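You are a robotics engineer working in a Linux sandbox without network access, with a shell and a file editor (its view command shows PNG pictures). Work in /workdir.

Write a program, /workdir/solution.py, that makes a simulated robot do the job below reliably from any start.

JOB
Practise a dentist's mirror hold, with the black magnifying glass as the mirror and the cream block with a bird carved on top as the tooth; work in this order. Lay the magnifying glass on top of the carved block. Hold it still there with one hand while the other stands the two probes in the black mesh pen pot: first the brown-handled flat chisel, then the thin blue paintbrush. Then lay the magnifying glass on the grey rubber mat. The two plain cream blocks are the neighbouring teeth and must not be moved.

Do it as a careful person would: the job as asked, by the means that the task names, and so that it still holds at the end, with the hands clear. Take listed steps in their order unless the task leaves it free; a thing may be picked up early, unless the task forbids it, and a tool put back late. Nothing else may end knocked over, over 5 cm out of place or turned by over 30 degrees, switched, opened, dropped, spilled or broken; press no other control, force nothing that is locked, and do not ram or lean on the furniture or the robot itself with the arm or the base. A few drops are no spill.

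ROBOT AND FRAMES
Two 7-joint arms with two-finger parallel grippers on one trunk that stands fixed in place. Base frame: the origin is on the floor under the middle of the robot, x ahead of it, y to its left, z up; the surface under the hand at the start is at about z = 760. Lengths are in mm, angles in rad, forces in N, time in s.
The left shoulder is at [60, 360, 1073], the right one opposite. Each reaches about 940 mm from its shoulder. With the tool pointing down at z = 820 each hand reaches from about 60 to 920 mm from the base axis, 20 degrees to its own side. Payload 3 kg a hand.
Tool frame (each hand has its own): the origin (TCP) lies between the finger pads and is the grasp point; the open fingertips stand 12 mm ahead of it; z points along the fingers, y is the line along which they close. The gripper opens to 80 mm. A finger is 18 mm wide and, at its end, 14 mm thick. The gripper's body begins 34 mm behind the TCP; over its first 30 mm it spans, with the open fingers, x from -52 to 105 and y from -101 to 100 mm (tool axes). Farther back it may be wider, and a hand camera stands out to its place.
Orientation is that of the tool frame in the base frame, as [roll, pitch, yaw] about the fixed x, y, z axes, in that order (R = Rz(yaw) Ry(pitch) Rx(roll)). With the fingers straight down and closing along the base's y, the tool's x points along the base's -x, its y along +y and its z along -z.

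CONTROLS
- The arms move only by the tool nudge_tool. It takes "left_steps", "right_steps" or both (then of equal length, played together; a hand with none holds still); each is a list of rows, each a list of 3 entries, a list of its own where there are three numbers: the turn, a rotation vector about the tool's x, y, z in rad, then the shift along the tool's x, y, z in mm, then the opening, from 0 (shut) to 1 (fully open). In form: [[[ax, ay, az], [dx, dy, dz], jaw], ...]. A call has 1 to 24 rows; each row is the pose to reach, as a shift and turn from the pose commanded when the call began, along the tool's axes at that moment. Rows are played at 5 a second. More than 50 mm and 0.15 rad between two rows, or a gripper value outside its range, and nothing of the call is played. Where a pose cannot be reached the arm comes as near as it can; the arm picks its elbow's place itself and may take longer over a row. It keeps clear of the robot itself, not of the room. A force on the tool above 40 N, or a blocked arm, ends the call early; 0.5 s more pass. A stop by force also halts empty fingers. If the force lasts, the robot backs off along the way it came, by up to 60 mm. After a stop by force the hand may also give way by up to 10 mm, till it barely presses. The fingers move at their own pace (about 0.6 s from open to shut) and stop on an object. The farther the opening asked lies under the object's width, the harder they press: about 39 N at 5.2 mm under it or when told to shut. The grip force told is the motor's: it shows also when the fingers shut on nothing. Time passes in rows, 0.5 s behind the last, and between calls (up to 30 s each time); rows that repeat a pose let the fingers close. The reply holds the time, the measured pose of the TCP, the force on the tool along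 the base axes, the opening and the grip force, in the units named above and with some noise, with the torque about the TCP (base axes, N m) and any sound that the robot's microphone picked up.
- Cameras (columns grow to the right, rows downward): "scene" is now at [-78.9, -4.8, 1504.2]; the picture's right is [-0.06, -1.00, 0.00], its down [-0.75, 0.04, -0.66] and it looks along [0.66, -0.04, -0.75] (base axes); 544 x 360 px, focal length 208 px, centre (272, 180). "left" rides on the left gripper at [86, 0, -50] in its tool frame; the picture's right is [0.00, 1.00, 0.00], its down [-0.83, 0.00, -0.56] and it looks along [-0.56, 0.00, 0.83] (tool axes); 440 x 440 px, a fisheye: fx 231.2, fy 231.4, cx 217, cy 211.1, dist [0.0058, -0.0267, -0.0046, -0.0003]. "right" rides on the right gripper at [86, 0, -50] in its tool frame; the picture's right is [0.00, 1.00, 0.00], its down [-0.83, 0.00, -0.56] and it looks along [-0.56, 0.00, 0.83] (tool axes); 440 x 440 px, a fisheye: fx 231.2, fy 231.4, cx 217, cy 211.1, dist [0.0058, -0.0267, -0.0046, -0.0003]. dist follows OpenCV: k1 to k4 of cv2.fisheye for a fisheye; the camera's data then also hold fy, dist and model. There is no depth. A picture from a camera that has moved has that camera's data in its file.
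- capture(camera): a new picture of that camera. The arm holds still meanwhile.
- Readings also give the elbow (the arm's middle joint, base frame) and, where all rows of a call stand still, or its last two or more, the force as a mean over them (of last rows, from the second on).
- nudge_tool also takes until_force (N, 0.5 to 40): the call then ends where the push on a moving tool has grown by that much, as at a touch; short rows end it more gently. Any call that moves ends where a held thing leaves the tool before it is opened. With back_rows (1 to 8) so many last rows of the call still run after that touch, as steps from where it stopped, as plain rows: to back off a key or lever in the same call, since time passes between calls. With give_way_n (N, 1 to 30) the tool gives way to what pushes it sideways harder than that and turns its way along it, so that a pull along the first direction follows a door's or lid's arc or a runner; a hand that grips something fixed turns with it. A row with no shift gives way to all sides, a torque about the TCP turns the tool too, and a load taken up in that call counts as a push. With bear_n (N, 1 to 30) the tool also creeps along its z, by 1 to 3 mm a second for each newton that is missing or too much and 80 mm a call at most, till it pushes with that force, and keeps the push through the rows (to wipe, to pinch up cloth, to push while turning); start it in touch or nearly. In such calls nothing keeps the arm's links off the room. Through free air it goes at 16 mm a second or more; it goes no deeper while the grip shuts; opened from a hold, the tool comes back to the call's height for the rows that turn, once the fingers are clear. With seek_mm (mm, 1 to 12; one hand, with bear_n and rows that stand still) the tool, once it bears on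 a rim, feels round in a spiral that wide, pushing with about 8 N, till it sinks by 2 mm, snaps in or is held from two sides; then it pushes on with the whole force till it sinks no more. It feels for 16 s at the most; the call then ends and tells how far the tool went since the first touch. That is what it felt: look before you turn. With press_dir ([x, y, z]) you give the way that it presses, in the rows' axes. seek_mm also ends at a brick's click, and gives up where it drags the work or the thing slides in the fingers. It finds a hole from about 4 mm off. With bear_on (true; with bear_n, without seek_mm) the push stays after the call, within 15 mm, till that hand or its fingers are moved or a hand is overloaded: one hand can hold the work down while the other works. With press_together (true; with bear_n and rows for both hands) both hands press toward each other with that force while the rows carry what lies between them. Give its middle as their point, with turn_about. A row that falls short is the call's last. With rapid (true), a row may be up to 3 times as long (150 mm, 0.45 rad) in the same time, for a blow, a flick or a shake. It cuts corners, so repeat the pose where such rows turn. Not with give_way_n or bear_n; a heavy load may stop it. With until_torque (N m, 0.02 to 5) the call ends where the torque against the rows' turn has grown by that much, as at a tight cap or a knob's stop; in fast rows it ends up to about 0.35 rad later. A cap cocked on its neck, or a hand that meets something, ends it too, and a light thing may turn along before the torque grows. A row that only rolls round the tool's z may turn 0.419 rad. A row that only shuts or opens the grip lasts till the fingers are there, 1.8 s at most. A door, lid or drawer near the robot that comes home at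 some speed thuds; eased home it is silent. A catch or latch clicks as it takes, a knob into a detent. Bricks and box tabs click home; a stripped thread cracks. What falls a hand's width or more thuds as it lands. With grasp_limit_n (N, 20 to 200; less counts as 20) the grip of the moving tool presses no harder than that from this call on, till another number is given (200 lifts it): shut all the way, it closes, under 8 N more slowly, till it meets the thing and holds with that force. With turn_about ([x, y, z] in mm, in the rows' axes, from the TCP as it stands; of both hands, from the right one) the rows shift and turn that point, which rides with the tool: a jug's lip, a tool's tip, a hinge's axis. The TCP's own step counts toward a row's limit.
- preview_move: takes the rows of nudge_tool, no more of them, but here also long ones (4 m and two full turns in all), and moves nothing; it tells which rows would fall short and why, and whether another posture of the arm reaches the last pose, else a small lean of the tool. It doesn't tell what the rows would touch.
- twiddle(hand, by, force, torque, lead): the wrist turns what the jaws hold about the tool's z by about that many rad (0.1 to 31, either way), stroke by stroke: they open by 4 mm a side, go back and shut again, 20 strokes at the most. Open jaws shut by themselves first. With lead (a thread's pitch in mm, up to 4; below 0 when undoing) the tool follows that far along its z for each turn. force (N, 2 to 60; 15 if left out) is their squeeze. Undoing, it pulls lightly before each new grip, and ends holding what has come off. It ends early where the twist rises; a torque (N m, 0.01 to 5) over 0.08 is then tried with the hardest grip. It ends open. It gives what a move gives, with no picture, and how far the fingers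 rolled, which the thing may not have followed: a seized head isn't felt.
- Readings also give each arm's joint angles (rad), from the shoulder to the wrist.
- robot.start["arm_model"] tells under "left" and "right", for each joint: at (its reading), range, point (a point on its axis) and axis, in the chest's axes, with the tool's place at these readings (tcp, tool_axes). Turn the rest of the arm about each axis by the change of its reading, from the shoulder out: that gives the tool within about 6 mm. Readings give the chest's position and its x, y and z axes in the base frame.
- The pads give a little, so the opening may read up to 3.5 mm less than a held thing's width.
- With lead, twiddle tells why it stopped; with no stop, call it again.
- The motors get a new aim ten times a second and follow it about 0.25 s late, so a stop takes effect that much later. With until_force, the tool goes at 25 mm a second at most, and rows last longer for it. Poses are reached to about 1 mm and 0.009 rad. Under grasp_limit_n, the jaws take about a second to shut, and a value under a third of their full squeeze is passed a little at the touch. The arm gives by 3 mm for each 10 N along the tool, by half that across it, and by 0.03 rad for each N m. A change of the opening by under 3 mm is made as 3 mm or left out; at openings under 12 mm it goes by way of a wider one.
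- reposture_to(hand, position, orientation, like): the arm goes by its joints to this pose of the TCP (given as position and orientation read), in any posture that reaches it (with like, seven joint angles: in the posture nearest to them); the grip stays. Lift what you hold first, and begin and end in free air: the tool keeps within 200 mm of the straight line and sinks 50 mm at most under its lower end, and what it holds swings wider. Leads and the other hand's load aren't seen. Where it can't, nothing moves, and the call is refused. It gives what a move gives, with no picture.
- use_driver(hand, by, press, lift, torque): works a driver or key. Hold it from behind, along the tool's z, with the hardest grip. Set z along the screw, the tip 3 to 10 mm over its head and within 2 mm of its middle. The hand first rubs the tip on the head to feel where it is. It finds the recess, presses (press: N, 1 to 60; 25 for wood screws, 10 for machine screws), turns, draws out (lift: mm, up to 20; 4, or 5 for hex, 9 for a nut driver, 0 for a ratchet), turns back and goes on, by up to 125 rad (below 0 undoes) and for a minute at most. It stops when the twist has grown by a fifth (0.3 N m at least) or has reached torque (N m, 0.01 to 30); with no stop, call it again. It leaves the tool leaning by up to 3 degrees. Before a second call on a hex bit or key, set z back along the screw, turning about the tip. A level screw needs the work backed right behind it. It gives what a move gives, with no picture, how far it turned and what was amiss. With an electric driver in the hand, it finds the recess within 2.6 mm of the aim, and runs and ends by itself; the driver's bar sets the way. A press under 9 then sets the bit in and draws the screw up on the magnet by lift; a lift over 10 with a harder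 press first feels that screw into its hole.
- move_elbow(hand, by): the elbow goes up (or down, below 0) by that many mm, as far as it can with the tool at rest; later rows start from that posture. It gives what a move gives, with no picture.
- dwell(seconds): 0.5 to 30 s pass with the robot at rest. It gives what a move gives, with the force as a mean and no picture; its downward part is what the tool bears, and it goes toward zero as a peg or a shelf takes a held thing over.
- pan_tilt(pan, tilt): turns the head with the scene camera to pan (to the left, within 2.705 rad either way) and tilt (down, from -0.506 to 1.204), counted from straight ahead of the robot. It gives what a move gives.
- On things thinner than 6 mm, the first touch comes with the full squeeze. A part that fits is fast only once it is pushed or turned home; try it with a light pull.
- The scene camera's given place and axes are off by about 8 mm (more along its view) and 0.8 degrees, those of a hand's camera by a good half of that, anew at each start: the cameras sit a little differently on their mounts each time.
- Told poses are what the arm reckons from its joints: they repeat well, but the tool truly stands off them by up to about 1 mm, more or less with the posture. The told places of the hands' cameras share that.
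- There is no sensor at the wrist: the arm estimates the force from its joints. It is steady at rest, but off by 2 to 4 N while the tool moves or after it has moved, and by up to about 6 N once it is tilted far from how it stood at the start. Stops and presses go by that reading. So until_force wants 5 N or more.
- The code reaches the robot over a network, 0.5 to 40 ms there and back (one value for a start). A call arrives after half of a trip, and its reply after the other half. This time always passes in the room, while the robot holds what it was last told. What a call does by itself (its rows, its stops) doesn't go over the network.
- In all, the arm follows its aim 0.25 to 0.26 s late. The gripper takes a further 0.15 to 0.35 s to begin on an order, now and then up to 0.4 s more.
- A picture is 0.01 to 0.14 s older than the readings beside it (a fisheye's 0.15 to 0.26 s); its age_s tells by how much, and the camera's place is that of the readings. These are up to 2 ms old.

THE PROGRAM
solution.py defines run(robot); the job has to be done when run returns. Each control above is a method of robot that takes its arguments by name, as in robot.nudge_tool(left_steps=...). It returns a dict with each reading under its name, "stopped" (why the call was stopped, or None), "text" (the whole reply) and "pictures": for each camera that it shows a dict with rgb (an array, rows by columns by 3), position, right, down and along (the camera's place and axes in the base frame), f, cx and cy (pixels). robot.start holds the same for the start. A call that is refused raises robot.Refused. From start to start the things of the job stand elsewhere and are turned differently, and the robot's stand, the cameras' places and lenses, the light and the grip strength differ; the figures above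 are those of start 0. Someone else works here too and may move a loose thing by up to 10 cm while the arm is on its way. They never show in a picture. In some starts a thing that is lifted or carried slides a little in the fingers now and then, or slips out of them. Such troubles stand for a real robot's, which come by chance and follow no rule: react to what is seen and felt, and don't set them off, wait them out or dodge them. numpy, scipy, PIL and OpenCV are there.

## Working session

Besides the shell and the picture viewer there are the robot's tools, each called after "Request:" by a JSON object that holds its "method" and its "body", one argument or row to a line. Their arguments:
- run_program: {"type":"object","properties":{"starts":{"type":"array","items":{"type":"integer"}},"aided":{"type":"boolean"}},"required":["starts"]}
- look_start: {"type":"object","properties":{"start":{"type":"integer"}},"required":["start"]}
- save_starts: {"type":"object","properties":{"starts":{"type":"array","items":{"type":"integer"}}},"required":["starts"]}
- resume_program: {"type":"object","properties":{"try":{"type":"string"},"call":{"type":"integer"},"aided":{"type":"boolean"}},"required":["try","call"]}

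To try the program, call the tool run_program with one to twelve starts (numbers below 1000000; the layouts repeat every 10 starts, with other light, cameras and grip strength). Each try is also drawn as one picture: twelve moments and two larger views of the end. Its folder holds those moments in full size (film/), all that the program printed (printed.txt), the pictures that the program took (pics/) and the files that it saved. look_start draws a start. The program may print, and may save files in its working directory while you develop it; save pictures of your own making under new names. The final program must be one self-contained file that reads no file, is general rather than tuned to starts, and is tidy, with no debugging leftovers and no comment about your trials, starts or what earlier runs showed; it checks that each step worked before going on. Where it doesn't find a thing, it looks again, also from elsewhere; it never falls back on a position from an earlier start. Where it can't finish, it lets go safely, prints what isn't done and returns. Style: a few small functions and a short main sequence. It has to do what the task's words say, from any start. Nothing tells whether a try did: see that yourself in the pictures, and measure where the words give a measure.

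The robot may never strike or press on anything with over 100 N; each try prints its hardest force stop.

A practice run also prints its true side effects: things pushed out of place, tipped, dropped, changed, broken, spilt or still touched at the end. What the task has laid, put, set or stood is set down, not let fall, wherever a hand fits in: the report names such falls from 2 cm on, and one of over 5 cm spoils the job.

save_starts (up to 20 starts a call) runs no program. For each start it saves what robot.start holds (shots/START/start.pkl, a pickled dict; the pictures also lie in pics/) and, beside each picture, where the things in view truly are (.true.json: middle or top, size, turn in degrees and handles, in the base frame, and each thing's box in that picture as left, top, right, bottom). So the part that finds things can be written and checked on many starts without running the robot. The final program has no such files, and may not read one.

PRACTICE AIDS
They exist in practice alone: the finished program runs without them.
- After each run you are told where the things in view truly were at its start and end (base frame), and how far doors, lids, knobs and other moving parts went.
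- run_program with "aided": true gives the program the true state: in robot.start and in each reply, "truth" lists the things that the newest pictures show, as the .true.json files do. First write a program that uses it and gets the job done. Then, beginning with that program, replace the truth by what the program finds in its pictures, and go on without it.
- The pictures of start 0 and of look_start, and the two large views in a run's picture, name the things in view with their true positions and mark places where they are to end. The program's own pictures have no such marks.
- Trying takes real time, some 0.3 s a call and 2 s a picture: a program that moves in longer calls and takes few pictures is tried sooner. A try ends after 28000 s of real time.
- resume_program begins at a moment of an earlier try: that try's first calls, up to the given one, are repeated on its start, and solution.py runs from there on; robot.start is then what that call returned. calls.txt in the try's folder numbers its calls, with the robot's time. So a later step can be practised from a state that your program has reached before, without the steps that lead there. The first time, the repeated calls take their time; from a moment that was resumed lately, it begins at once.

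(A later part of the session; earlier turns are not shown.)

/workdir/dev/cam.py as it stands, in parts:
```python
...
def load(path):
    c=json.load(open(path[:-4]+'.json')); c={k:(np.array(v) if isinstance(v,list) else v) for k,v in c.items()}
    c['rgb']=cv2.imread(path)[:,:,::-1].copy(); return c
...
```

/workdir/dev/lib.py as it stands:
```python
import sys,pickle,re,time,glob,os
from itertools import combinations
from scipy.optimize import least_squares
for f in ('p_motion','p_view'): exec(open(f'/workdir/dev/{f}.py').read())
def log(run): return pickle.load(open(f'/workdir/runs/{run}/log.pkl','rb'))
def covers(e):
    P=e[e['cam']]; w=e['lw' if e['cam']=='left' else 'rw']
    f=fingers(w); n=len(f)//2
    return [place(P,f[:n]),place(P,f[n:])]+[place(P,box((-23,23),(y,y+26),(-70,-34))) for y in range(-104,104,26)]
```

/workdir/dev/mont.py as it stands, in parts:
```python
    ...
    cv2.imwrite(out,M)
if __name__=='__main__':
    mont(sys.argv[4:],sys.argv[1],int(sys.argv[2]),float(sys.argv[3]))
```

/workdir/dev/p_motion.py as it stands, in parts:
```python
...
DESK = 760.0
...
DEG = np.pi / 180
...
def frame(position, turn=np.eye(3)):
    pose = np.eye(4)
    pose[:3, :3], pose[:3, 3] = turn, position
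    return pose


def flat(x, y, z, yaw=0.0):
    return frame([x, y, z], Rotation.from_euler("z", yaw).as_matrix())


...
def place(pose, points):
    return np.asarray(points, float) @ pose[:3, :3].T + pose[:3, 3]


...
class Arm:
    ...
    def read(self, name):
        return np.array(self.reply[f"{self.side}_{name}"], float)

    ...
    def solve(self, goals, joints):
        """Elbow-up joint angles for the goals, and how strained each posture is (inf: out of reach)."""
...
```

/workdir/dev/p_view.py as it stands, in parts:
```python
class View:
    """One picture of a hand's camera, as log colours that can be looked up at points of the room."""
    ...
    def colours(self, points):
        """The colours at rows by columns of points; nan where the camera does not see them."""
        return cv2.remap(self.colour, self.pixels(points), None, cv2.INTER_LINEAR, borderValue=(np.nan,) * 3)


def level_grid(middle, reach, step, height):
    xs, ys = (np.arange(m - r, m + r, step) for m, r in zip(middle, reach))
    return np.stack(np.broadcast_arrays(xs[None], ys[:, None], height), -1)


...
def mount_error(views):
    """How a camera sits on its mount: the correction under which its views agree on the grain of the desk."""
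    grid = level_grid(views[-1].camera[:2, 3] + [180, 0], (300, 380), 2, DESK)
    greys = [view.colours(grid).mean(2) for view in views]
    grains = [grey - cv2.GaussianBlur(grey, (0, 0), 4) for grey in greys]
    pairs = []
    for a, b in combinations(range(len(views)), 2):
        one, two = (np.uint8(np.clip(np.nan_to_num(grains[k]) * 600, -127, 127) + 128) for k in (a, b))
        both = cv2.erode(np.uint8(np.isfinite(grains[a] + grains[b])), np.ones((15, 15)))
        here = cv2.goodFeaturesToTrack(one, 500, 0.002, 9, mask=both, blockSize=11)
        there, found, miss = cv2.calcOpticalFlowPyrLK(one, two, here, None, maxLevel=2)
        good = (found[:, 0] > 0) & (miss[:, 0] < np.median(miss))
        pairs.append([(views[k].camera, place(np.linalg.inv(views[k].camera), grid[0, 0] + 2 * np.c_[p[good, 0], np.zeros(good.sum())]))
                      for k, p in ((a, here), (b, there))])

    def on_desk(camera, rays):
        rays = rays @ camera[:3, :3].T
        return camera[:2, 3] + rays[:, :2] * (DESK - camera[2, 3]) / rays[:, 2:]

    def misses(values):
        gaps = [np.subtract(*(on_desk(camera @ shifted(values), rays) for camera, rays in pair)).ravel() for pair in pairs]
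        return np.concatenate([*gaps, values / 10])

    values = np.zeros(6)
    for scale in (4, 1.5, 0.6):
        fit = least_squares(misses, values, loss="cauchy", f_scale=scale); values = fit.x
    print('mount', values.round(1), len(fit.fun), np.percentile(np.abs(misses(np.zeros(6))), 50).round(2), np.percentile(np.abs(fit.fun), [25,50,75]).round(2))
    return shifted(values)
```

Request:
{"method": "run_program", "body": {
  "starts": [16],
  "aided": true
}}

```text
start 16: the program ran to its end; ended at 55 s after 56 calls; force stops 0; side effects: none; picture: runs/010_start16/film.png
truly, at the start (base frame, mm): magnifying glass middle [274.0, -140.0, 769.0], turned 123.0 degrees; carved bird block middle [465.0, -59.0, 791.0], turned -145.0 degrees; flat chisel middle [509.0, 71.0, 771.0], turned -25.0 degrees; pen pot middle [359.0, 316.0, 809.0], turned 73.0 degrees; art brush middle [362.0, 131.0, 765.0], turned -80.0 degrees; rubber carving mat middle [530.0, -285.0, 761.0], turned -87.0 degrees; plain basswood block middle [680.0, 50.0, 791.0], turned -90.0 degrees; plain basswood block middle [639.0, -133.0, 791.0], turned 49.0 degrees; function key middle [727.0, 342.0, 776.0], slid to -0.0 (shut 0.0, open 3.0); control key middle [715.0, 362.0, 776.0], slid to -0.0 (shut 0.0, open 3.0); alt key middle [740.0, 322.0, 776.0], slid to -0.0 (shut 0.0, open 3.0); sanding block middle [515.0, 385.0, 775.0], turned -10.0 degrees; shift key middle [736.0, 364.0, 778.0], slid to -0.0 (shut 0.0, open 3.0); letter z key middle [752.0, 338.0, 778.0], slid to -0.0 (shut 0.0, open 3.0); letter x key middle [763.0, 322.0, 778.0], slid to -0.0 (shut 0.0, open 3.0); letter c key middle [773.0, 306.0, 778.0], slid to -0.0 (shut 0.0, open 3.0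)
truly, at the end (base frame, mm): magnifying glass middle [274.0, -140.0, 769.0], turned 123.0 degrees; carved bird block middle [465.0, -59.0, 791.0], turned -145.0 degrees; flat chisel middle [509.0, 71.0, 771.0], turned -25.0 degrees; pen pot middle [359.0, 316.0, 809.0], turned 73.0 degrees; art brush middle [362.0, 131.0, 765.0], turned -80.0 degrees; rubber carving mat middle [530.0, -285.0, 761.0], turned -87.0 degrees; plain basswood block middle [680.0, 50.0, 791.0], turned -90.0 degrees; plain basswood block middle [639.0, -133.0, 791.0], turned 49.0 degrees; sanding block middle [515.0, 385.0, 775.0], turned -10.0 degrees; amplifier power switch middle [629.0, -439.0, 823.0], turned to -22.0 degrees (shut -22.0, open 22.0); source knob middle [632.0, -489.0, 822.0], turned to 0.0 degrees (shut 0.0, open 70.0); wide gouge middle [490.0, 555.0, 776.0], turned -88.0 degrees; volume knob middle [635.0, -545.0, 822.0], turned to 0.0 degrees (shut 0.0, open 270.0); narrow gouge middle [532.0, 555.0, 776.0], turned -92.0 degrees; eraser middle [680.0, -330.0, 766.0], turned -70.0 degrees; amplifier middle [650.0, -500.0, 787.0], turned -90.0 degrees
truly, parts that move: function key slides from 0 (shut) to 3 (open) mm: -0 at the start, -0 to -0 on the way, -0 at the end; control key slides from 0 (shut) to 3 (open) mm: -0 at the start, -0 to -0 on the way, -0 at the end; alt key slides from 0 (shut) to 3 (open) mm: -0 at the start, -0 to -0 on the way, -0 at the end; shift key slides from 0 (shut) to 3 (open) mm: -0 at the start, -0 to -0 on the way, -0 at the end; letter z key slides from 0 (shut) to 3 (open) mm: -0 at the start, -0 to -0 on the way, -0 at the end; letter x key slides from 0 (shut) to 3 (open) mm: -0 at the start, -0 to -0 on the way, -0 at the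 end; letter c key slides from 0 (shut) to 3 (open) mm: -0 at the start, -0 to -0 on the way, -0 at the end; source knob turns from 0 (shut) to 70 (open) degrees: 0 at the start, 0 to 0 on the way, 0 at the end
............................................................................................................................................................................................................................................................................................................................................................................................................................................................................................................................................................................................................................................................................................................................................................................................................................................................................................................................................................................................................................................................................................................................................................................................................................................................................................................................................................................................................................................................................................................................................................
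```

```bash
cd /workdir && python - <<'E'
exec(open('/workdir/dev/lib.py').read())
L=log('010_start16')
for cam in ('left','right'):
    A=[e for e in L if e['tag']=='early' and e['cam']==cam];E=[e for e in L if e['tag']=='survey' and e['cam']==cam]
    for a,e in zip(A,E):
        g=[np.float32(x['pic']['rgb'].mean(2))[60:280,110:330] for x in (a,e)]
        print(np.round(cv2.phaseCorrelate(*g)[0],2),(a['pic']['position']-e['pic']['position']).round(1),a['pic']['age_s'],end=' | ')
    print()
    V=[View(e['pic'],np.eye(4),covers(e)) for e in E]
    for idx in ((0,1,2),(3,4,6),(4,5,6),(0,1,3,2),range(7)): mount_error([V[i] for i in idx])
E
```

```text
[0.08 0.55] [-0.2 -0.1 -0.1] 0.193 | [-0.28  0.62] [0.2 0.1 0. ] 0.214 | [0.37 0.71] [ 0.   0.2 -0.1] 0.188 | [0.62 0.02] [ 0.2 -0.2  0.6] 0.195 | [1.35 1.54] [0.2 0.1 0.7] 0.205 | [0.73 0.79] [ 0.3 -0.2  0. ] 0.217 | [0.77 0.53] [0. 0. 0.] 0.202 | 
mount [-2.4  1.5  4.2  0.2 -0.4 -3.5] 932 3.57 [0.07 0.15 0.3 ]
mount [-3.2  2.4  1.9 -1.  -1.6  0.8] 796 1.16 [0.09 0.2  0.39]
mount [-3.1  1.9  3.3 -1.2 -1.6  1.2] 676 5.0 [0.1  0.25 0.57]
mount [-2.4  2.2  3.5  0.  -1.6 -0.7] 1748 2.62 [0.12 0.24 0.4 ]
mount [-2.9  2.1  2.6 -0.9 -1.6  1. ] 5718 2.0 [0.13 0.28 0.49]
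[0.59 0.7 ] [ 0.3 -0.4 -0.5] 0.199 | [0.18 0.03] [-0.2 -0.2  0.4] 0.21 | [0.55 0.12] [ 0.   0.  -0.1] 0.194 | [ 0.02 -0.37] [-0.2  0.1  0.6] 0.201 | [0.31 0.88] [-0.1 -0.1  0.3] 0.187 | [0.78 0.66] [ 0.4 -0.1  0.3] 0.213 | [0.66 0.57] [-0.2 -0.5 -0.3] 0.211 | 
mount [ 0.1  7.9 -9.2 -1.   1.4  0.4] 882 4.63 [0.06 0.14 0.3 ]
mount [-0.3  6.4 -7.1 -1.3  0.7  3.6] 746 3.58 [0.09 0.22 0.44]
mount [ 0.1  6.8 -9.  -1.2  0.6  3.1] 638 4.87 [0.1  0.22 0.48]
mount [ 0.   6.6 -8.  -1.3  0.7  2.8] 1638 3.04 [0.11 0.26 0.47]
mount [-0.1  6.7 -8.4 -1.4  0.8  2.8] 5454 3.69 [0.12 0.24 0.46]
```

```bash
cd /workdir && sed -i "s/^    print('mount'.*$//; s|np.concatenate(\[\*gaps, values / 10\])|np.concatenate([*gaps, values])|" dev/p_view.py && python - <<'E'
s=open('/workdir/dev/p_view.py').read()
s=s.replace("""        return np.concatenate([*gaps, values])

    values = np.zeros(6)
    for scale in (4, 1.5, 0.6):
        fit = least_squares(misses, values, loss="cauchy", f_scale=scale); values = fit.x
""","""        gaps = np.concatenate(gaps)
        return np.concatenate([np.sign(gaps) * np.sqrt(np.log1p((gaps / scale) ** 2)), values * [1, 1, 1, 2, 2, 2] / 3])

    values = np.zeros(6)
    for scale in (4, 1.5, 0.6):
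        values = least_squares(misses, values).x
""")
s=s.replace("""        here = cv2.goodFeaturesToTrack(one, 500, 0.002, 9, mask=both, blockSize=11)
""","""        here = cv2.goodFeaturesToTrack(one, 500, 0.002, 9, mask=both, blockSize=11)
        if here is None:
            continue
""")
open('/workdir/dev/p_view.py','w').write(s)
E
cat >> dev/lib.py <<'E'
KEY={'magnifying glass':'glass','carved bird block':'tooth','flat chisel':'chisel','pen pot':'pot','art brush':'brush','rubber carving mat':'mat','plain basswood block':'block'}
def mounts(run):
    f=f'/workdir/runs/{run}/mounts.pkl'
    if not os.path.exists(f):
        L=log(run); M={}
        for cam in ('left','right'):
            E=[e for e in L if e['cam']==cam and re.match('survey|open|hover|low [gbc]|laid|check|left',e['tag'])][:10]; E=E[1:]+E[:1]
            M[cam]=mount_error([View(e['pic'],np.eye(4),covers(e)) for e in E])
        pickle.dump(M,open(f,'wb'))
    return pickle.load(open(f,'rb'))
def view(run,e): return View(e['pic'],mounts(run)[e['cam']],covers(e))
def truths(e,name):
    out=[]
    for t in e['truth']:
        if KEY.get(t['name'])==name:
            out.append((flat(*t['centre'],t['yaw']*DEG),t))
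    return out
RUNS=[f'006_start{i}' for i in range(4)]+[f'008_start{i}' for i in range(4,10)]+['010_start16']
E
python - <<'E'
exec(open('/workdir/dev/lib.py').read())
for r in RUNS:
    M=mounts(r); print(r,[(M[c][:3,3].round(1).tolist(),(Rotation.from_matrix(M[c][:3,:3]).as_rotvec()/DEG).round(1).tolist()) for c in M])
rows=[]
for name,R in (('glass',(115,55)),('chisel',(115,25)),('brush',(115,18))):
    acc=[]
    for r in RUNS:
        for e in log(r):
            if e['cam']=='scene' or not re.match('survey|hover',e['tag']): continue
            for T,t in truths(e,name):
                if t['tilt']>1 or t['centre'][2]>775: continue
                d=e['pic']['position']-T[:3,3]
                if d[2]/np.linalg.norm(d)<.85: continue
                c=view(r,e).colours(place(T,level_grid((0,0),R,.25,0)))
                acc.append(c-np.nanmedian(c,(0,1)))
    m=np.nanmean(acc,0); print(name,len(acc))
    a=np.clip(128+m*200,0,255); ch=np.clip(128+(m-m.mean(2,keepdims=True))*700,0,255)
    im=np.uint8(np.hstack([a,ch]))[:,:,::-1].copy()
    for o in (0,920):
        for x in range(-110,111,10):
            cv2.line(im,(o+(x+115)*4,0),(o+(x+115)*4,8),(0,0,0))
            if x%20==0: cv2.putText(im,str(x),(o+(x+115)*4-12,20),0,.4,(0,0,0))
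    rows.append(im)
cv2.imwrite('v/a.png',np.vstack(rows))
E
```

```text
006_start0 [([0.6, 6.3, -5.0], [-0.1, 0.5, 0.2]), ([2.1, -6.2, -3.1], [-0.7, -0.0, 0.2])]
006_start1 [([1.3, -0.3, -0.4], [-0.3, -0.1, 0.6]), ([0.1, 3.9, -9.8], [0.5, 0.0, -0.4])]
006_start2 [([3.2, -0.9, -2.9], [0.3, -0.3, -0.2]), ([0.2, 5.1, -8.0], [-0.8, 0.4, -0.8])]
006_start3 [([2.8, -0.3, 2.4], [0.3, 0.0, -0.2]), ([2.1, 1.2, 3.5], [-0.3, 0.7, -0.2])]
008_start4 [([-3.0, 4.3, 3.8], [-0.7, -0.5, 2.1]), ([-5.2, -3.7, -4.6], [-0.1, -0.1, -0.8])]
008_start5 [([-4.6, 0.9, -6.3], [-0.2, 0.5, 0.7]), ([-5.8, -0.1, -2.9], [-0.4, 0.2, -0.4])]
008_start6 [([-5.6, -0.3, -9.2], [-0.2, -0.1, 0.8]), ([-4.7, 1.5, 0.9], [-0.4, 0.2, 0.6])]
008_start7 [([-1.1, -4.2, 15.5], [0.1, 0.6, -2.0]), ([1.8, 3.1, -1.2], [0.5, -0.0, -0.5])]
008_start8 [([-1.1, -4.1, 4.8], [-0.2, -0.4, -0.9]), ([5.0, 1.8, 2.6], [-0.4, -0.1, -0.1])]
008_start9 [([4.8, 5.7, -12.8], [-0.4, -0.5, 1.0]), ([6.4, 4.2, 5.0], [0.2, 0.2, -1.4])]
010_start16 [([-2.9, 2.0, 2.6], [-0.1, -0.2, 0.1]), ([-0.1, 6.8, -8.3], [-0.1, 0.1, 0.3])]
glass 34
chisel 9
brush 27
```

View /workdir/v/a.png

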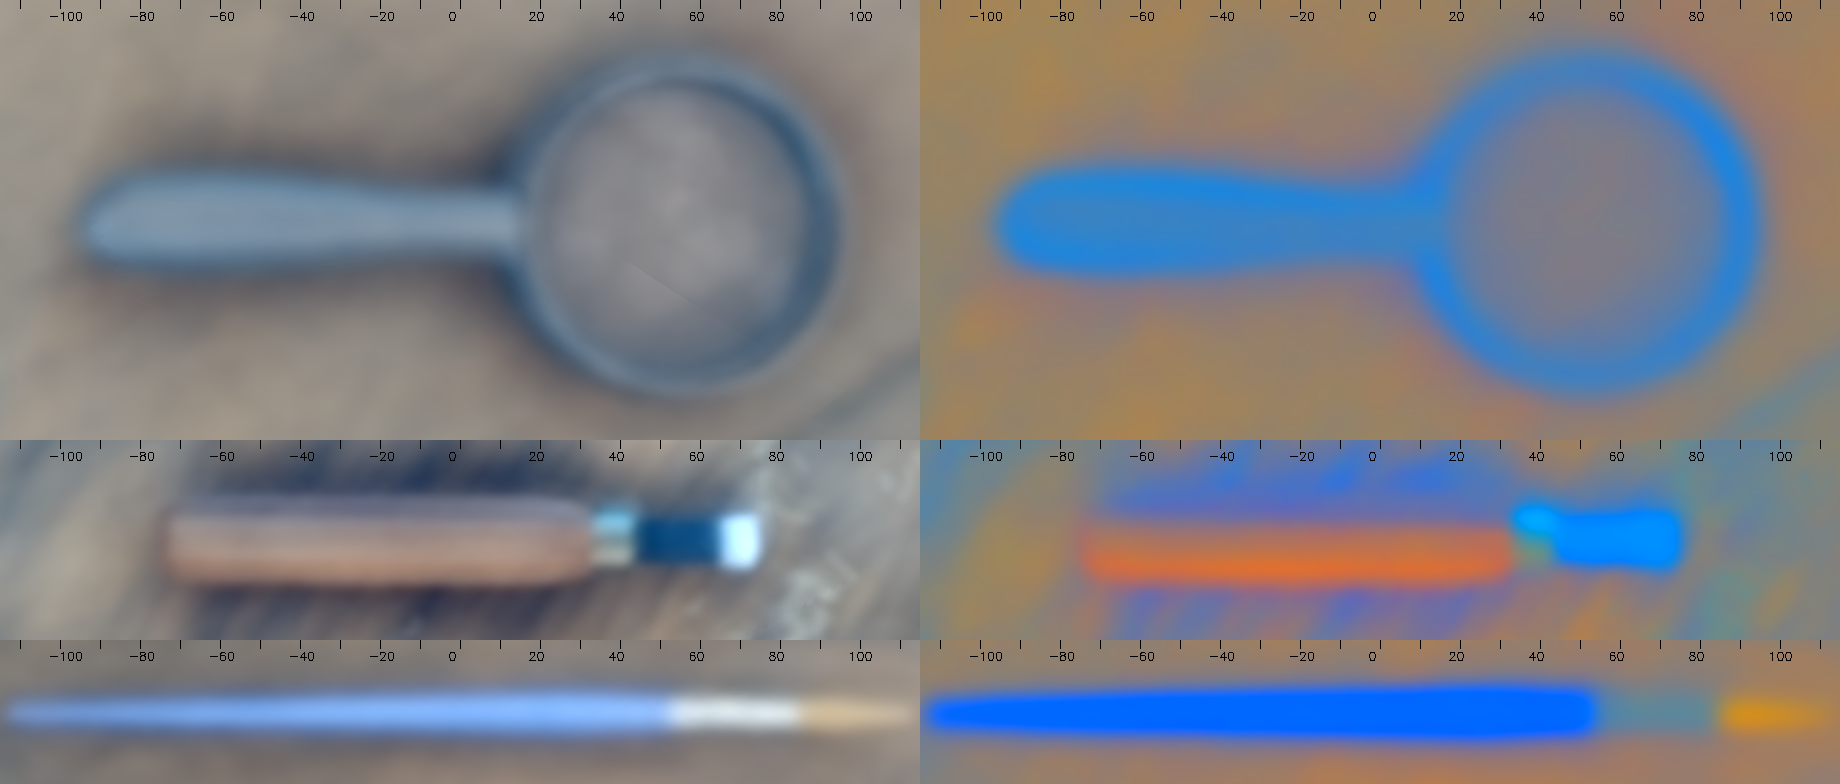

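```bash
cd /workdir && cat > dev/p_find.py <<'E'


def rod(xs, radii, tint, count):
    """Contrast pairs across both flanks of a round part that lies along x."""
    return [[x, 0, 0, x, 0, 0, side, 0, 0, max(r - 2.5, r / 3), r + gap, *tint]
            for k, x in enumerate(np.linspace(xs[0], xs[-1], count)) for r, gap in [(np.interp(x, xs, radii), 2 + 2.5 * (k % 2))]
            for side in (1, -1)]


def hoop(x, z, radius, inner, outers, tint, count):
    """Contrast pairs across a level circle."""
    return [[*point, *point, np.sin(a), -np.cos(a), 0, inner, outer, *tint]
            for a in np.arange(count) * 2 * np.pi / count for point in [(x + radius * np.cos(a), radius * np.sin(a), z)]
            for outer in outers]


def square(half, z, tint):
    """Contrast pairs across the edges of a level square."""
    return [[*point, *point, s, -c, 0, -gap, gap, *tint] for c, s in ((1, 0), (0, 1), (-1, 0), (0, -1))
            for k, gap in ((-.85, 3), (-.6, 7), (0, 3), (.6, 7), (.85, 3)) for point in [(half * (c - k * s), half * (s + k * c), z)]]


def joint(inside, outside, tint):
    """Contrast pairs along x, between a part and the next one or the ground."""
    return [[a, 0, 0, b, 0, 0, 1, 0, 0, 0, 0, *tint] for a, b in zip(inside, outside)]


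def pairs(outline, poses, eye):
    """Where the outline's inner and outer points lie for each pose, as seen from the eye."""
    turn, middle = poses[:, :3, :3].transpose(0, 2, 1), poses[:, None, :3, 3]
    inner, outer = outline[:, 0:3] @ turn + middle, outline[:, 3:6] @ turn + middle
    across = np.cross(outline[:, 6:9] @ turn, inner - eye)
    across /= np.linalg.norm(across, axis=2, keepdims=True)
    return inner + across * outline[:, 9:10], outer + across * outline[:, 10:11]
E
sed -i "s/for f in ('p_motion','p_view')/for f in ('p_motion','p_view','p_find')/" dev/lib.py
cat >> dev/lib.py <<'E'
def truepose(t,name):
    T=flat(*t['centre'],t['yaw']*DEG)
    if t['tilt']>3 and name in('chisel','brush'): T=T@frame([0,0,0],Rotation.from_euler('Y',t['tilt']*DEG*(1 if name=='chisel' else -1)).as_matrix())
    return T
E
python - <<'E'
exec(open('/workdir/dev/lib.py').read())
Z=(0,0,0)
parts={('glass','handle'):rod((-85,-70,-50,-10,5),(10,12,11.5,8,8),Z,10),('glass','ring out'):hoop(53.5,0,38.5,0,(8,),Z,20),('glass','ring in'):hoop(53.5,0,38.5,0,(-8,),Z,20),
('chisel','handle'):rod((-70,28),(10.3,10.3),Z,12),('chisel','butt'):joint((-70,-67),(-79,-83),Z),('chisel','ferrule'):rod((36,43),(6.5,6.5),Z,2),('chisel','blade'):rod((48,62),(6,6),Z,4),('chisel','bevel'):rod((68,72),(6,6),Z,2),('chisel','joint'):joint((28,22,15),(39,50,58),Z),
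('brush','handle'):rod((-108,30,50),(2.2,4.5,4.2),Z,16),('brush','ferrule'):rod((58,82),(3.6,3),Z,4),('brush','hair'):rod((90,102),(3.3,2.3),Z,3),('brush','joint'):joint((49,44),(60,66),Z),
('pot','floor'):hoop(0,-46,38,-4,(5,),Z,20),('pot','rim out'):hoop(0,47,39,0,(5,),Z,20),('pot','rim in'):hoop(0,47,39,0,(-5,),Z,20),('pot','foot out'):hoop(0,-46,39,0,(5,),Z,20),
('pot','wall'):[[0,0,z,0,0,z,0,0,s,37,45,0,0,0] for z in (-30,-10,10,30) for s in (1,-1)],
('mat','edge'):square(75,1,Z),('tooth','top'):square(45,30,Z),('tooth','foot'):square(45,-27,Z)}
D={}; rng=np.random.default_rng(0)
for r in RUNS:
    for e in log(r):
        if e['cam']=='scene' or e['tag']=='early' or not re.match('survey|hover|low [gbc]|laid|check|over',e['tag']): continue
        v=view(r,e); eye=v.camera[:3,3]
        for (name,part),o in parts.items():
            o=np.array(o,float)
            for T,t in truths(e,name):
                if t['tilt']>3 or name in e['held']: continue
                d=eye-T[:3,3]
                if d[2]/np.linalg.norm(d)<.6: continue
                on='' if t['foot_top_z'][0]<761.5 else 'mat' if t['foot_top_z'][0]<770 else 'block'
                P=np.array([T]+[flat(*(rng.uniform(-120,120,2)),0)@T@flat(0,0,0,rng.uniform(0,6.3)) for _ in range(4)])
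                A,B=pairs(o,P,eye); c=v.colours(A)-v.colours(B)
                D.setdefault((name,part,on),[[],[]]); D[name,part,on][0].append(c[0]); D[name,part,on][1].append(c[1:].reshape(-1,3))
Bm=np.array([[1/3,1/3,1/3],[-1,0,1],[.5,-1,.5]])
for k,(p,n) in D.items():
    p=np.vstack(p);n=np.vstack(n);p=p[np.isfinite(p[:,0])]@Bm.T;n=n[np.isfinite(n[:,0])]@Bm.T; n=n[np.abs(n[:,0])<.4]
    mu=np.median(p,0); w=np.linalg.solve(np.cov(n.T)+np.cov(p.T)*.5,mu); w/=np.median(p@w)
    print(k,len(p),'mu',mu.round(2),'sd',p.std(0).round(2),'w',w.round(1),'p10,25',np.percentile(p@w,[10,25]).round(2),'noise',(n@w).std().round(2))
E
```

```text
('glass', 'handle', '') 1162 mu [ 0.11  0.13 -0.02] sd [0.18 0.15 0.02] w [ 3.   5.1 -1.6] p10,25 [0.18 0.66] noise 0.4
('glass', 'ring out', '') 1166 mu [-0.    0.17 -0.01] sd [0.29 0.16 0.03] w [1.9 6.5 9.1] p10,25 [-0.07  0.48] noise 0.46
('glass', 'ring in', '') 1180 mu [-0.04  0.12 -0.01] sd [0.23 0.12 0.02] w [0.5 9.2 5.3] p10,25 [-0.08  0.48] noise 0.65
('chisel', 'handle', '') 1735 mu [ 0.12 -0.01  0.  ] sd [0.15 0.13 0.02] w [ 9.2  5.1 32.5] p10,25 [-0.41  0.24] noise 0.67
('chisel', 'butt', '') 150 mu [-0.    0.05  0.02] sd [0.16 0.09 0.02] w [ 3.6  5.7 49.3] p10,25 [0.12 0.53] noise 0.87
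('chisel', 'ferrule', '') 280 mu [ 0.05  0.12 -0.02] sd [0.2  0.15 0.03] w [ 1.5  7.3 -1.2] p10,25 [-0.3   0.25] noise 0.35
('chisel', 'blade', '') 555 mu [-0.03  0.17 -0.01] sd [0.2  0.2  0.02] w [0.8 6.1 6.6] p10,25 [0.13 0.48] noise 0.34
('chisel', 'bevel', '') 276 mu [ 0.24  0.11 -0.01] sd [0.34 0.14 0.02] w [ 2.5  3.5 13.5] p10,25 [-0.1   0.34] noise 0.28
('chisel', 'joint', '') 209 mu [ 0.04 -0.18  0.03] sd [0.2  0.26 0.04] w [ 0.8 -0.6 24.1] p10,25 [-0.25  0.15] noise 0.41
('brush', 'handle', '') 2313 mu [0.23 0.36 0.02] sd [0.22 0.27 0.02] w [1.1 1.8 3.6] p10,25 [0.06 0.55] noise 0.16
('brush', 'ferrule', '') 615 mu [ 0.39  0.06 -0.01] sd [0.31 0.1  0.02] w [2.7 0.9 5.5] p10,25 [-0.05  0.41] noise 0.2
('brush', 'hair', '') 452 mu [ 0.21 -0.07 -0.02] sd [0.18 0.11 0.02] w [ 3.9 -1.  -5.5] p10,25 [-0.07  0.44] noise 0.27
('brush', 'joint', '') 152 mu [-0.05  0.41  0.06] sd [0.18 0.17 0.02] w [-0.   0.8 11.3] p10,25 [0.26 0.72] noise 0.26
('pot', 'floor', '') 1111 mu [-0.02  0.11 -0.01] sd [0.15 0.15 0.02] w [  2.7   5.9 -23.3] p10,25 [-0.23  0.34] noise 0.57
('pot', 'rim out', '') 1011 mu [-0.04  0.17 -0.  ] sd [0.18 0.15 0.02] w [3.5 7.7 7.9] p10,25 [-0.04  0.41] noise 0.46
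('pot', 'rim in', '') 1005 mu [ 0.1   0.   -0.01] sd [0.16 0.13 0.02] w [  7.9   5.1 -14.9] p10,25 [-0.36  0.24] noise 0.6
('pot', 'foot out', '') 1111 mu [-0.    0.11 -0.01] sd [0.13 0.11 0.02] w [ 3.7  7.8 -8.2] p10,25 [0.05 0.44] noise 0.4
('pot', 'wall', '') 411 mu [-0.18  0.16 -0.  ] sd [0.15 0.13 0.02] w [-3.4  2.8 -3.8] p10,25 [0.08 0.48] noise 0.45
('tooth', 'top', '') 1743 mu [ 0.28  0.04 -0.01] sd [0.39 0.16 0.03] w [ 3.6  1.7 18.9] p10,25 [-0.17  0.27] noise 0.42
('tooth', 'foot', '') 1901 mu [ 0.13  0.01 -0.01] sd [0.39 0.14 0.03] w [  5.8  -3.9 -40.3] p10,25 [-0.5  -0.08] noise 0.9
('mat', 'edge', '') 1142 mu [ 0.14  0.42 -0.04] sd [0.17 0.15 0.02] w [ 0.9  2.1 -0.2] p10,25 [0.54 0.76] noise 0.23
('glass', 'handle', 'block') 160 mu [-0.38 -0.03  0.03] sd [0.4  0.2  0.04] w [-1.5  1.4 11.5] p10,25 [-0.    0.26] noise 0.3
('glass', 'ring out', 'block') 160 mu [-0.24  0.25 -0.01] sd [0.34 0.18 0.03] w [-0.5  3.3  4.6] p10,25 [0.14 0.49] noise 0.35
('glass', 'ring in', 'block') 160 mu [-0.39  0.27 -0.01] sd [0.26 0.19 0.03] w [-1.7  1.2 -1.3] p10,25 [0.29 0.56] noise 0.29
('glass', 'handle', 'mat') 60 mu [ 0.11 -0.18  0.03] sd [0.18 0.1  0.02] w [ 1.1 -1.1 22.4] p10,25 [0.41 0.74] noise 0.4
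('glass', 'ring out', 'mat') 60 mu [-0.08  0.25 -0.  ] sd [0.25 0.3  0.04] w [ 4.3 12.8 72.4] p10,25 [-0.36  0.36] noise 1.2
('glass', 'ring in', 'mat') 60 mu [-0.12  0.06  0.  ] sd [0.2  0.14 0.03] w [-4.6  5.  16.9] p10,25 [-0.4   0.02] noise 0.88
```

```bash
cd /workdir && cat >> dev/p_find.py <<'E'


def tint(bright, blue=0.0, purple=0.0):
    """Weights for a difference of log colours."""
    return bright / 3 + blue * np.array([-1, 0, 1]) + purple * np.array([0.5, -1, 0.5])


def outlines(g=(1.5, 6), c=(6, 0, 25), p=(0, 6, -5)):
  return {k: np.array(v, float) for k, v in {
    "glass": rod((-85, -70, -50, -10, 5), (10, 12, 11.5, 8, 8), tint(*g), 10) + hoop(53.5, 0, 38.5, 0, (-7, 7), tint(0, 7), 16)
             + joint((-91, -89), (-99, -102), tint(*g)),
    "chisel": rod((-70, 28), (10.3, 10.3), tint(*c), 12) + rod((37, 62), (6.5, 6), tint(0.5, 6), 5) + rod((68, 72), (6, 6), tint(3, 4), 2)
              + joint((-71, -68), (-79, -83), tint(*c)) + joint((29, 24, 18), (38, 50, 58), tint(0, -3, 15)) + joint((71, 72), (60, 80), tint(4)),
    "brush": rod((-108, 30, 50), (2.2, 4.5, 4.2), tint(1, 3), 14) + rod((58, 82), (3.6, 3), tint(3, 1), 4) + rod((90, 102), (3.3, 2.3), tint(4, -1), 2)
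             + joint((50, 44, -108), (58, 66, -117), tint(0, 3)) + joint((80,), (91,), tint(0, 5)),
    "pot": hoop(0, -46, 38, -4, (5,), tint(*p), 20) + hoop(0, 47, 39, 0, (5,), tint(*p), 20)
           + [[0, 0, z, 0, 0, z, 0, 0, side, 37, 45, *tint(-3, 3)] for z in (-30, -10, 10, 30) for side in (1, -1)],
    "mat": square(75, 1, tint(1, 3)),
    "block": square(45, 30, tint(2)) + square(45, -27, tint(2))}.items()}
OUTLINES = outlines()


def match(views, outline, poses):
    """How well the pictures show the outline at each pose: about 0 for not at all, 1 at best."""
    total, seen = 0, 0.25 * len(outline)
    for view in views:
        inner, outer = pairs(outline, poses, view.camera[:3, 3])
        contrast = np.tanh(((view.colours(inner) - view.colours(outer)) * outline[:, 11:]).sum(2))
        total, seen = total + np.nansum(contrast, 1), seen + np.isfinite(contrast).sum(1)
    return total / seen


def scan(view, outline, starts, reach, count=3, step=3):
    """The likeliest poses among the starts, each shifted over a level window."""
    middle, size, layers = starts[0, :2, 3], 2 * reach // step, {}

    def layer(point, weights):
        key = round(point[2] / 5) * 5, *weights
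        if key not in layers:
            values = view.colours(level_grid(middle, (reach + 132,) * 2, step, key[0])) @ np.float32(weights)
            layers[key] = np.int16(127 * np.nan_to_num(values, nan=np.nanmedian(view.colour[::9, ::9] @ weights)))
        x, y = (round((point[k] - middle[k] + 132) / step) for k in (0, 1))
        return layers[key][y:y + size, x:x + size]

    scores = np.zeros((len(starts), size, size), np.int16)
    for score, inner, outer in zip(scores, *(side.tolist() for side in pairs(outline, starts, starts[0, :3, 3] + [1, 0, 1e4]))):
        for a, b, weights in zip(inner, outer, outline[:, 11:].tolist()):
            score += cv2.subtract(layer(a, weights), layer(b, weights), dtype=cv2.CV_8S)
    best, found = scores.max(0), []
    for _ in range(count):
        y, x = np.unravel_index(best.argmax(), best.shape)
        found.append(flat(x * step - reach, y * step - reach, 0) @ starts[scores[:, y, x].argmax()])
        cv2.circle(best, (int(x), int(y)), 6, -9999, -1)
    return found


def refine(views, outline, pose, spread=(4, 4, 0, 0, 0, 0.04)):
    """The best pose near the given one, and its match; `spread` is along and about the thing's own axes."""
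    random = np.random.default_rng(0)
    for shrink in (1, 0.7, 0.5, 0.3, 0.2):
        values = np.vstack([np.zeros(6), random.normal(size=(80, 6)) * spread * shrink])
        steps = np.tile(np.eye(4), (len(values), 1, 1))
        steps[:, :3, :3], steps[:, :3, 3] = Rotation.from_rotvec(values[:, 3:]).as_matrix(), values[:, :3]
        scores = match(views, outline, pose @ steps)
        pose = pose @ steps[scores.argmax()]
    return scores.max(), pose
E
cat > dev/ev1.py <<'E'
exec(open('/workdir/dev/lib.py').read())
HZ=dict(glass=9,chisel=10.5,brush=4.5,pot=49,mat=1.5,block=31)
TURNS=dict(glass=range(0,360,5),chisel=range(0,360,5),brush=range(0,360,3),pot=[0],mat=range(0,90,5),block=range(0,90,6))
def err(name,P,Ts):
    out=[]
    for T in Ts:
        a=(np.arctan2(P[1,0],P[0,0])-np.arctan2(T[1,0],T[0,0]))/DEG; per=dict(pot=1e-6,mat=90,block=90).get(name,360)
        out.append((np.linalg.norm((P-T)[:2,3]),abs((a+per/2)%per-per/2)))
    return min(out)
def ev(name,O,pat='survey|hover|low [gbc]|laid|check|over|lost',runs=RUNS,verbose=True):
    res=[]
    for r in runs:
        for i,e in enumerate(log(r)):
            if e['cam']=='scene' or not re.match(pat,e['tag']) or name in e['held']: continue
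            tr=truths(e,name)+(truths(e,'tooth') if name=='block' else [])
            v=None
            for T,t in tr[-1:]:
                eye=e['pic']['position']; d=eye-T[:3,3]
                if t['tilt']>3 or t['foot_top_z'][0]>761.5 or d[2]/np.linalg.norm(d)<.55: continue
                v=view(r,e)
                if np.isfinite(v.colours(pairs(O,T[None],eye)[0])[...,0]).mean()<.7: continue
                S=np.array([flat(T[0,3]+31,T[1,3]-17,DESK+HZ[name],a*DEG) for a in TURNS[name]])
                C=[refine([v],O,p) for p in scan(v,O,S,180,4)]
                Ts=[x[0] for x in tr]; good=[(s,*err(name,p,Ts)) for s,p in C if err(name,p,Ts)[0]<12 and err(name,p,Ts)[1]<12]
                bad=max([s for s,p in C if err(name,p,Ts)[0]>45 or err(name,p,Ts)[1]>25]+[0])
                ts=refine([v],O,T)[0]
                res.append((r,i,e['tag'],np.linalg.norm(d),ts,*(max(good) if good else (0,np.nan,np.nan)),bad))
    a=np.array([x[3:] for x in res])
    print(name,len(a),'true p5/25/50',np.percentile(a[:,1],[5,25,50]).round(2),'false p50/90/max',np.percentile(a[:,5],[50,90,100]).round(2),'wrong',(a[:,5]>a[:,2]).sum(),'notfound',(a[:,2]==0).sum(),'margin p5/25',np.percentile(a[:,1]-a[:,5],[5,25]).round(2),'err',np.nanpercentile(a[:,3],[50,95]).round(1),np.nanpercentile(a[:,4],[50,95]).round(1),flush=True)
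    if verbose: print('   ',[(x[0][-7:],x[1],x[2],round(x[3]),round(x[4],2),round(x[5],2),round(x[8],2)) for x in sorted(res,key=lambda x:x[5]-x[8])[:4]].__repr__().replace('np.float64',''))
    return res
if __name__=='__main__':
    for n in sys.argv[1:]:
        t=time.time(); ev(n,OUTLINES[n]); print('   t',round(time.time()-t))
E
export OMP_NUM_THREADS=1; (python dev/ev1.py glass pot mat block > v/o1.txt 2>&1 &) ; python dev/ev1.py chisel brush; sleep 5; cat v/o1.txt
```

```text
chisel 71 true p5/25/50 [0.45 0.54 0.65] false p50/90/max [0.43 0.5  0.56] wrong 15 notfound 13 margin p5/25 [-0.04  0.11] err [ 4.2 10.4] [1.4 4.3]
    [('start16', 27, 'survey', 579, (0.45), 0, (0.54)), ('_start2', 1, 'survey', 620, (0.45), 0, (0.53)), ('_start6', 5, 'survey', 580, (0.4), 0, (0.52)), ('start16', 21, 'survey', 455, (0.45), 0, (0.47))]
   t 7
brush 75 true p5/25/50 [0.62 0.67 0.71] false p50/90/max [0.   0.6  0.66] wrong 1 notfound 1 margin p5/25 [0.13 0.22] err [3.  8.6] [0.5 2. ]
    [('_start9', 6, 'hover glass', 343, (0.74), 0, (0.54)), ('_start3', 1, 'survey', 541, (0.7), (0.7), (0.63)), ('_start1', 14, 'over tooth glass', 409, (0.7), (0.7), (0.61)), ('_start0', 10, 'low brush', 133, (0.75), (0.75), (0.64))]
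   t 11
glass 59 true p5/25/50 [0.47 0.55 0.61] false p50/90/max [0.43 0.52 0.57] wrong 3 notfound 3 margin p5/25 [0.05 0.13] err [3.8 7.1] [0.8 5.8]
    [('_start7', 7, 'low glass', 154, (0.1), 0, (0.46)), ('_start9', 2, 'survey', 625, (0.48), 0, (0.43)), ('_start9', 1, 'survey', 651, (0.32), 0, (0.29)), ('_start8', 7, 'low glass', 160, (0.58), (0.58), (0.56))]
   t 6
pot 54 true p5/25/50 [0.37 0.43 0.5 ] false p50/90/max [0.22 0.33 0.36] wrong 1 notfound 0 margin p5/25 [0.06 0.18] err [3.2 9.6] [0. 0.]
    [('_start0', 3, 'survey2', 687, (0.31), (0.32), (0.32)), ('_start2', 32, 'lost chisel', 321, (0.39), (0.4), (0.34)), ('_start0', 1, 'survey', 587, (0.39), (0.39), (0.33)), ('_start4', 2, 'survey', 363, (0.42), (0.42), (0.36))]
   t 3
mat 59 true p5/25/50 [0.44 0.65 0.69] false p50/90/max [0.29 0.35 0.39] wrong 3 notfound 3 margin p5/25 [0.21 0.34] err [1.9 5.4] [0.4 1.5]
    [('_start6', 0, 'survey', 656, (0.55), 0, (0.27)), ('_start3', 49, 'check brush', 816, (0.22), 0, (0.24)), ('_start3', 36, 'check chisel', 818, (0.22), 0, (0.2)), ('_start0', 2, 'survey2', 799, (0.44), (0.44), (0.28))]
   t 2
block 98 true p5/25/50 [0.25 0.34 0.4 ] false p50/90/max [0.24 0.31 0.35] wrong 9 notfound 9 margin p5/25 [-0.01  0.07] err [ 4.  10.4] [0.8 3.1]
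    [('_start4', 1, 'survey', 602, (0.26), 0, (0.34)), ('_start7', 2, 'survey', 653, (0.41), 0, (0.27)), ('_start7', 0, 'survey', 558, (0.46), 0, (0.24)), ('_start4', 0, 'survey', 499, (0.42), 0, (0.23))]
   t 5
```

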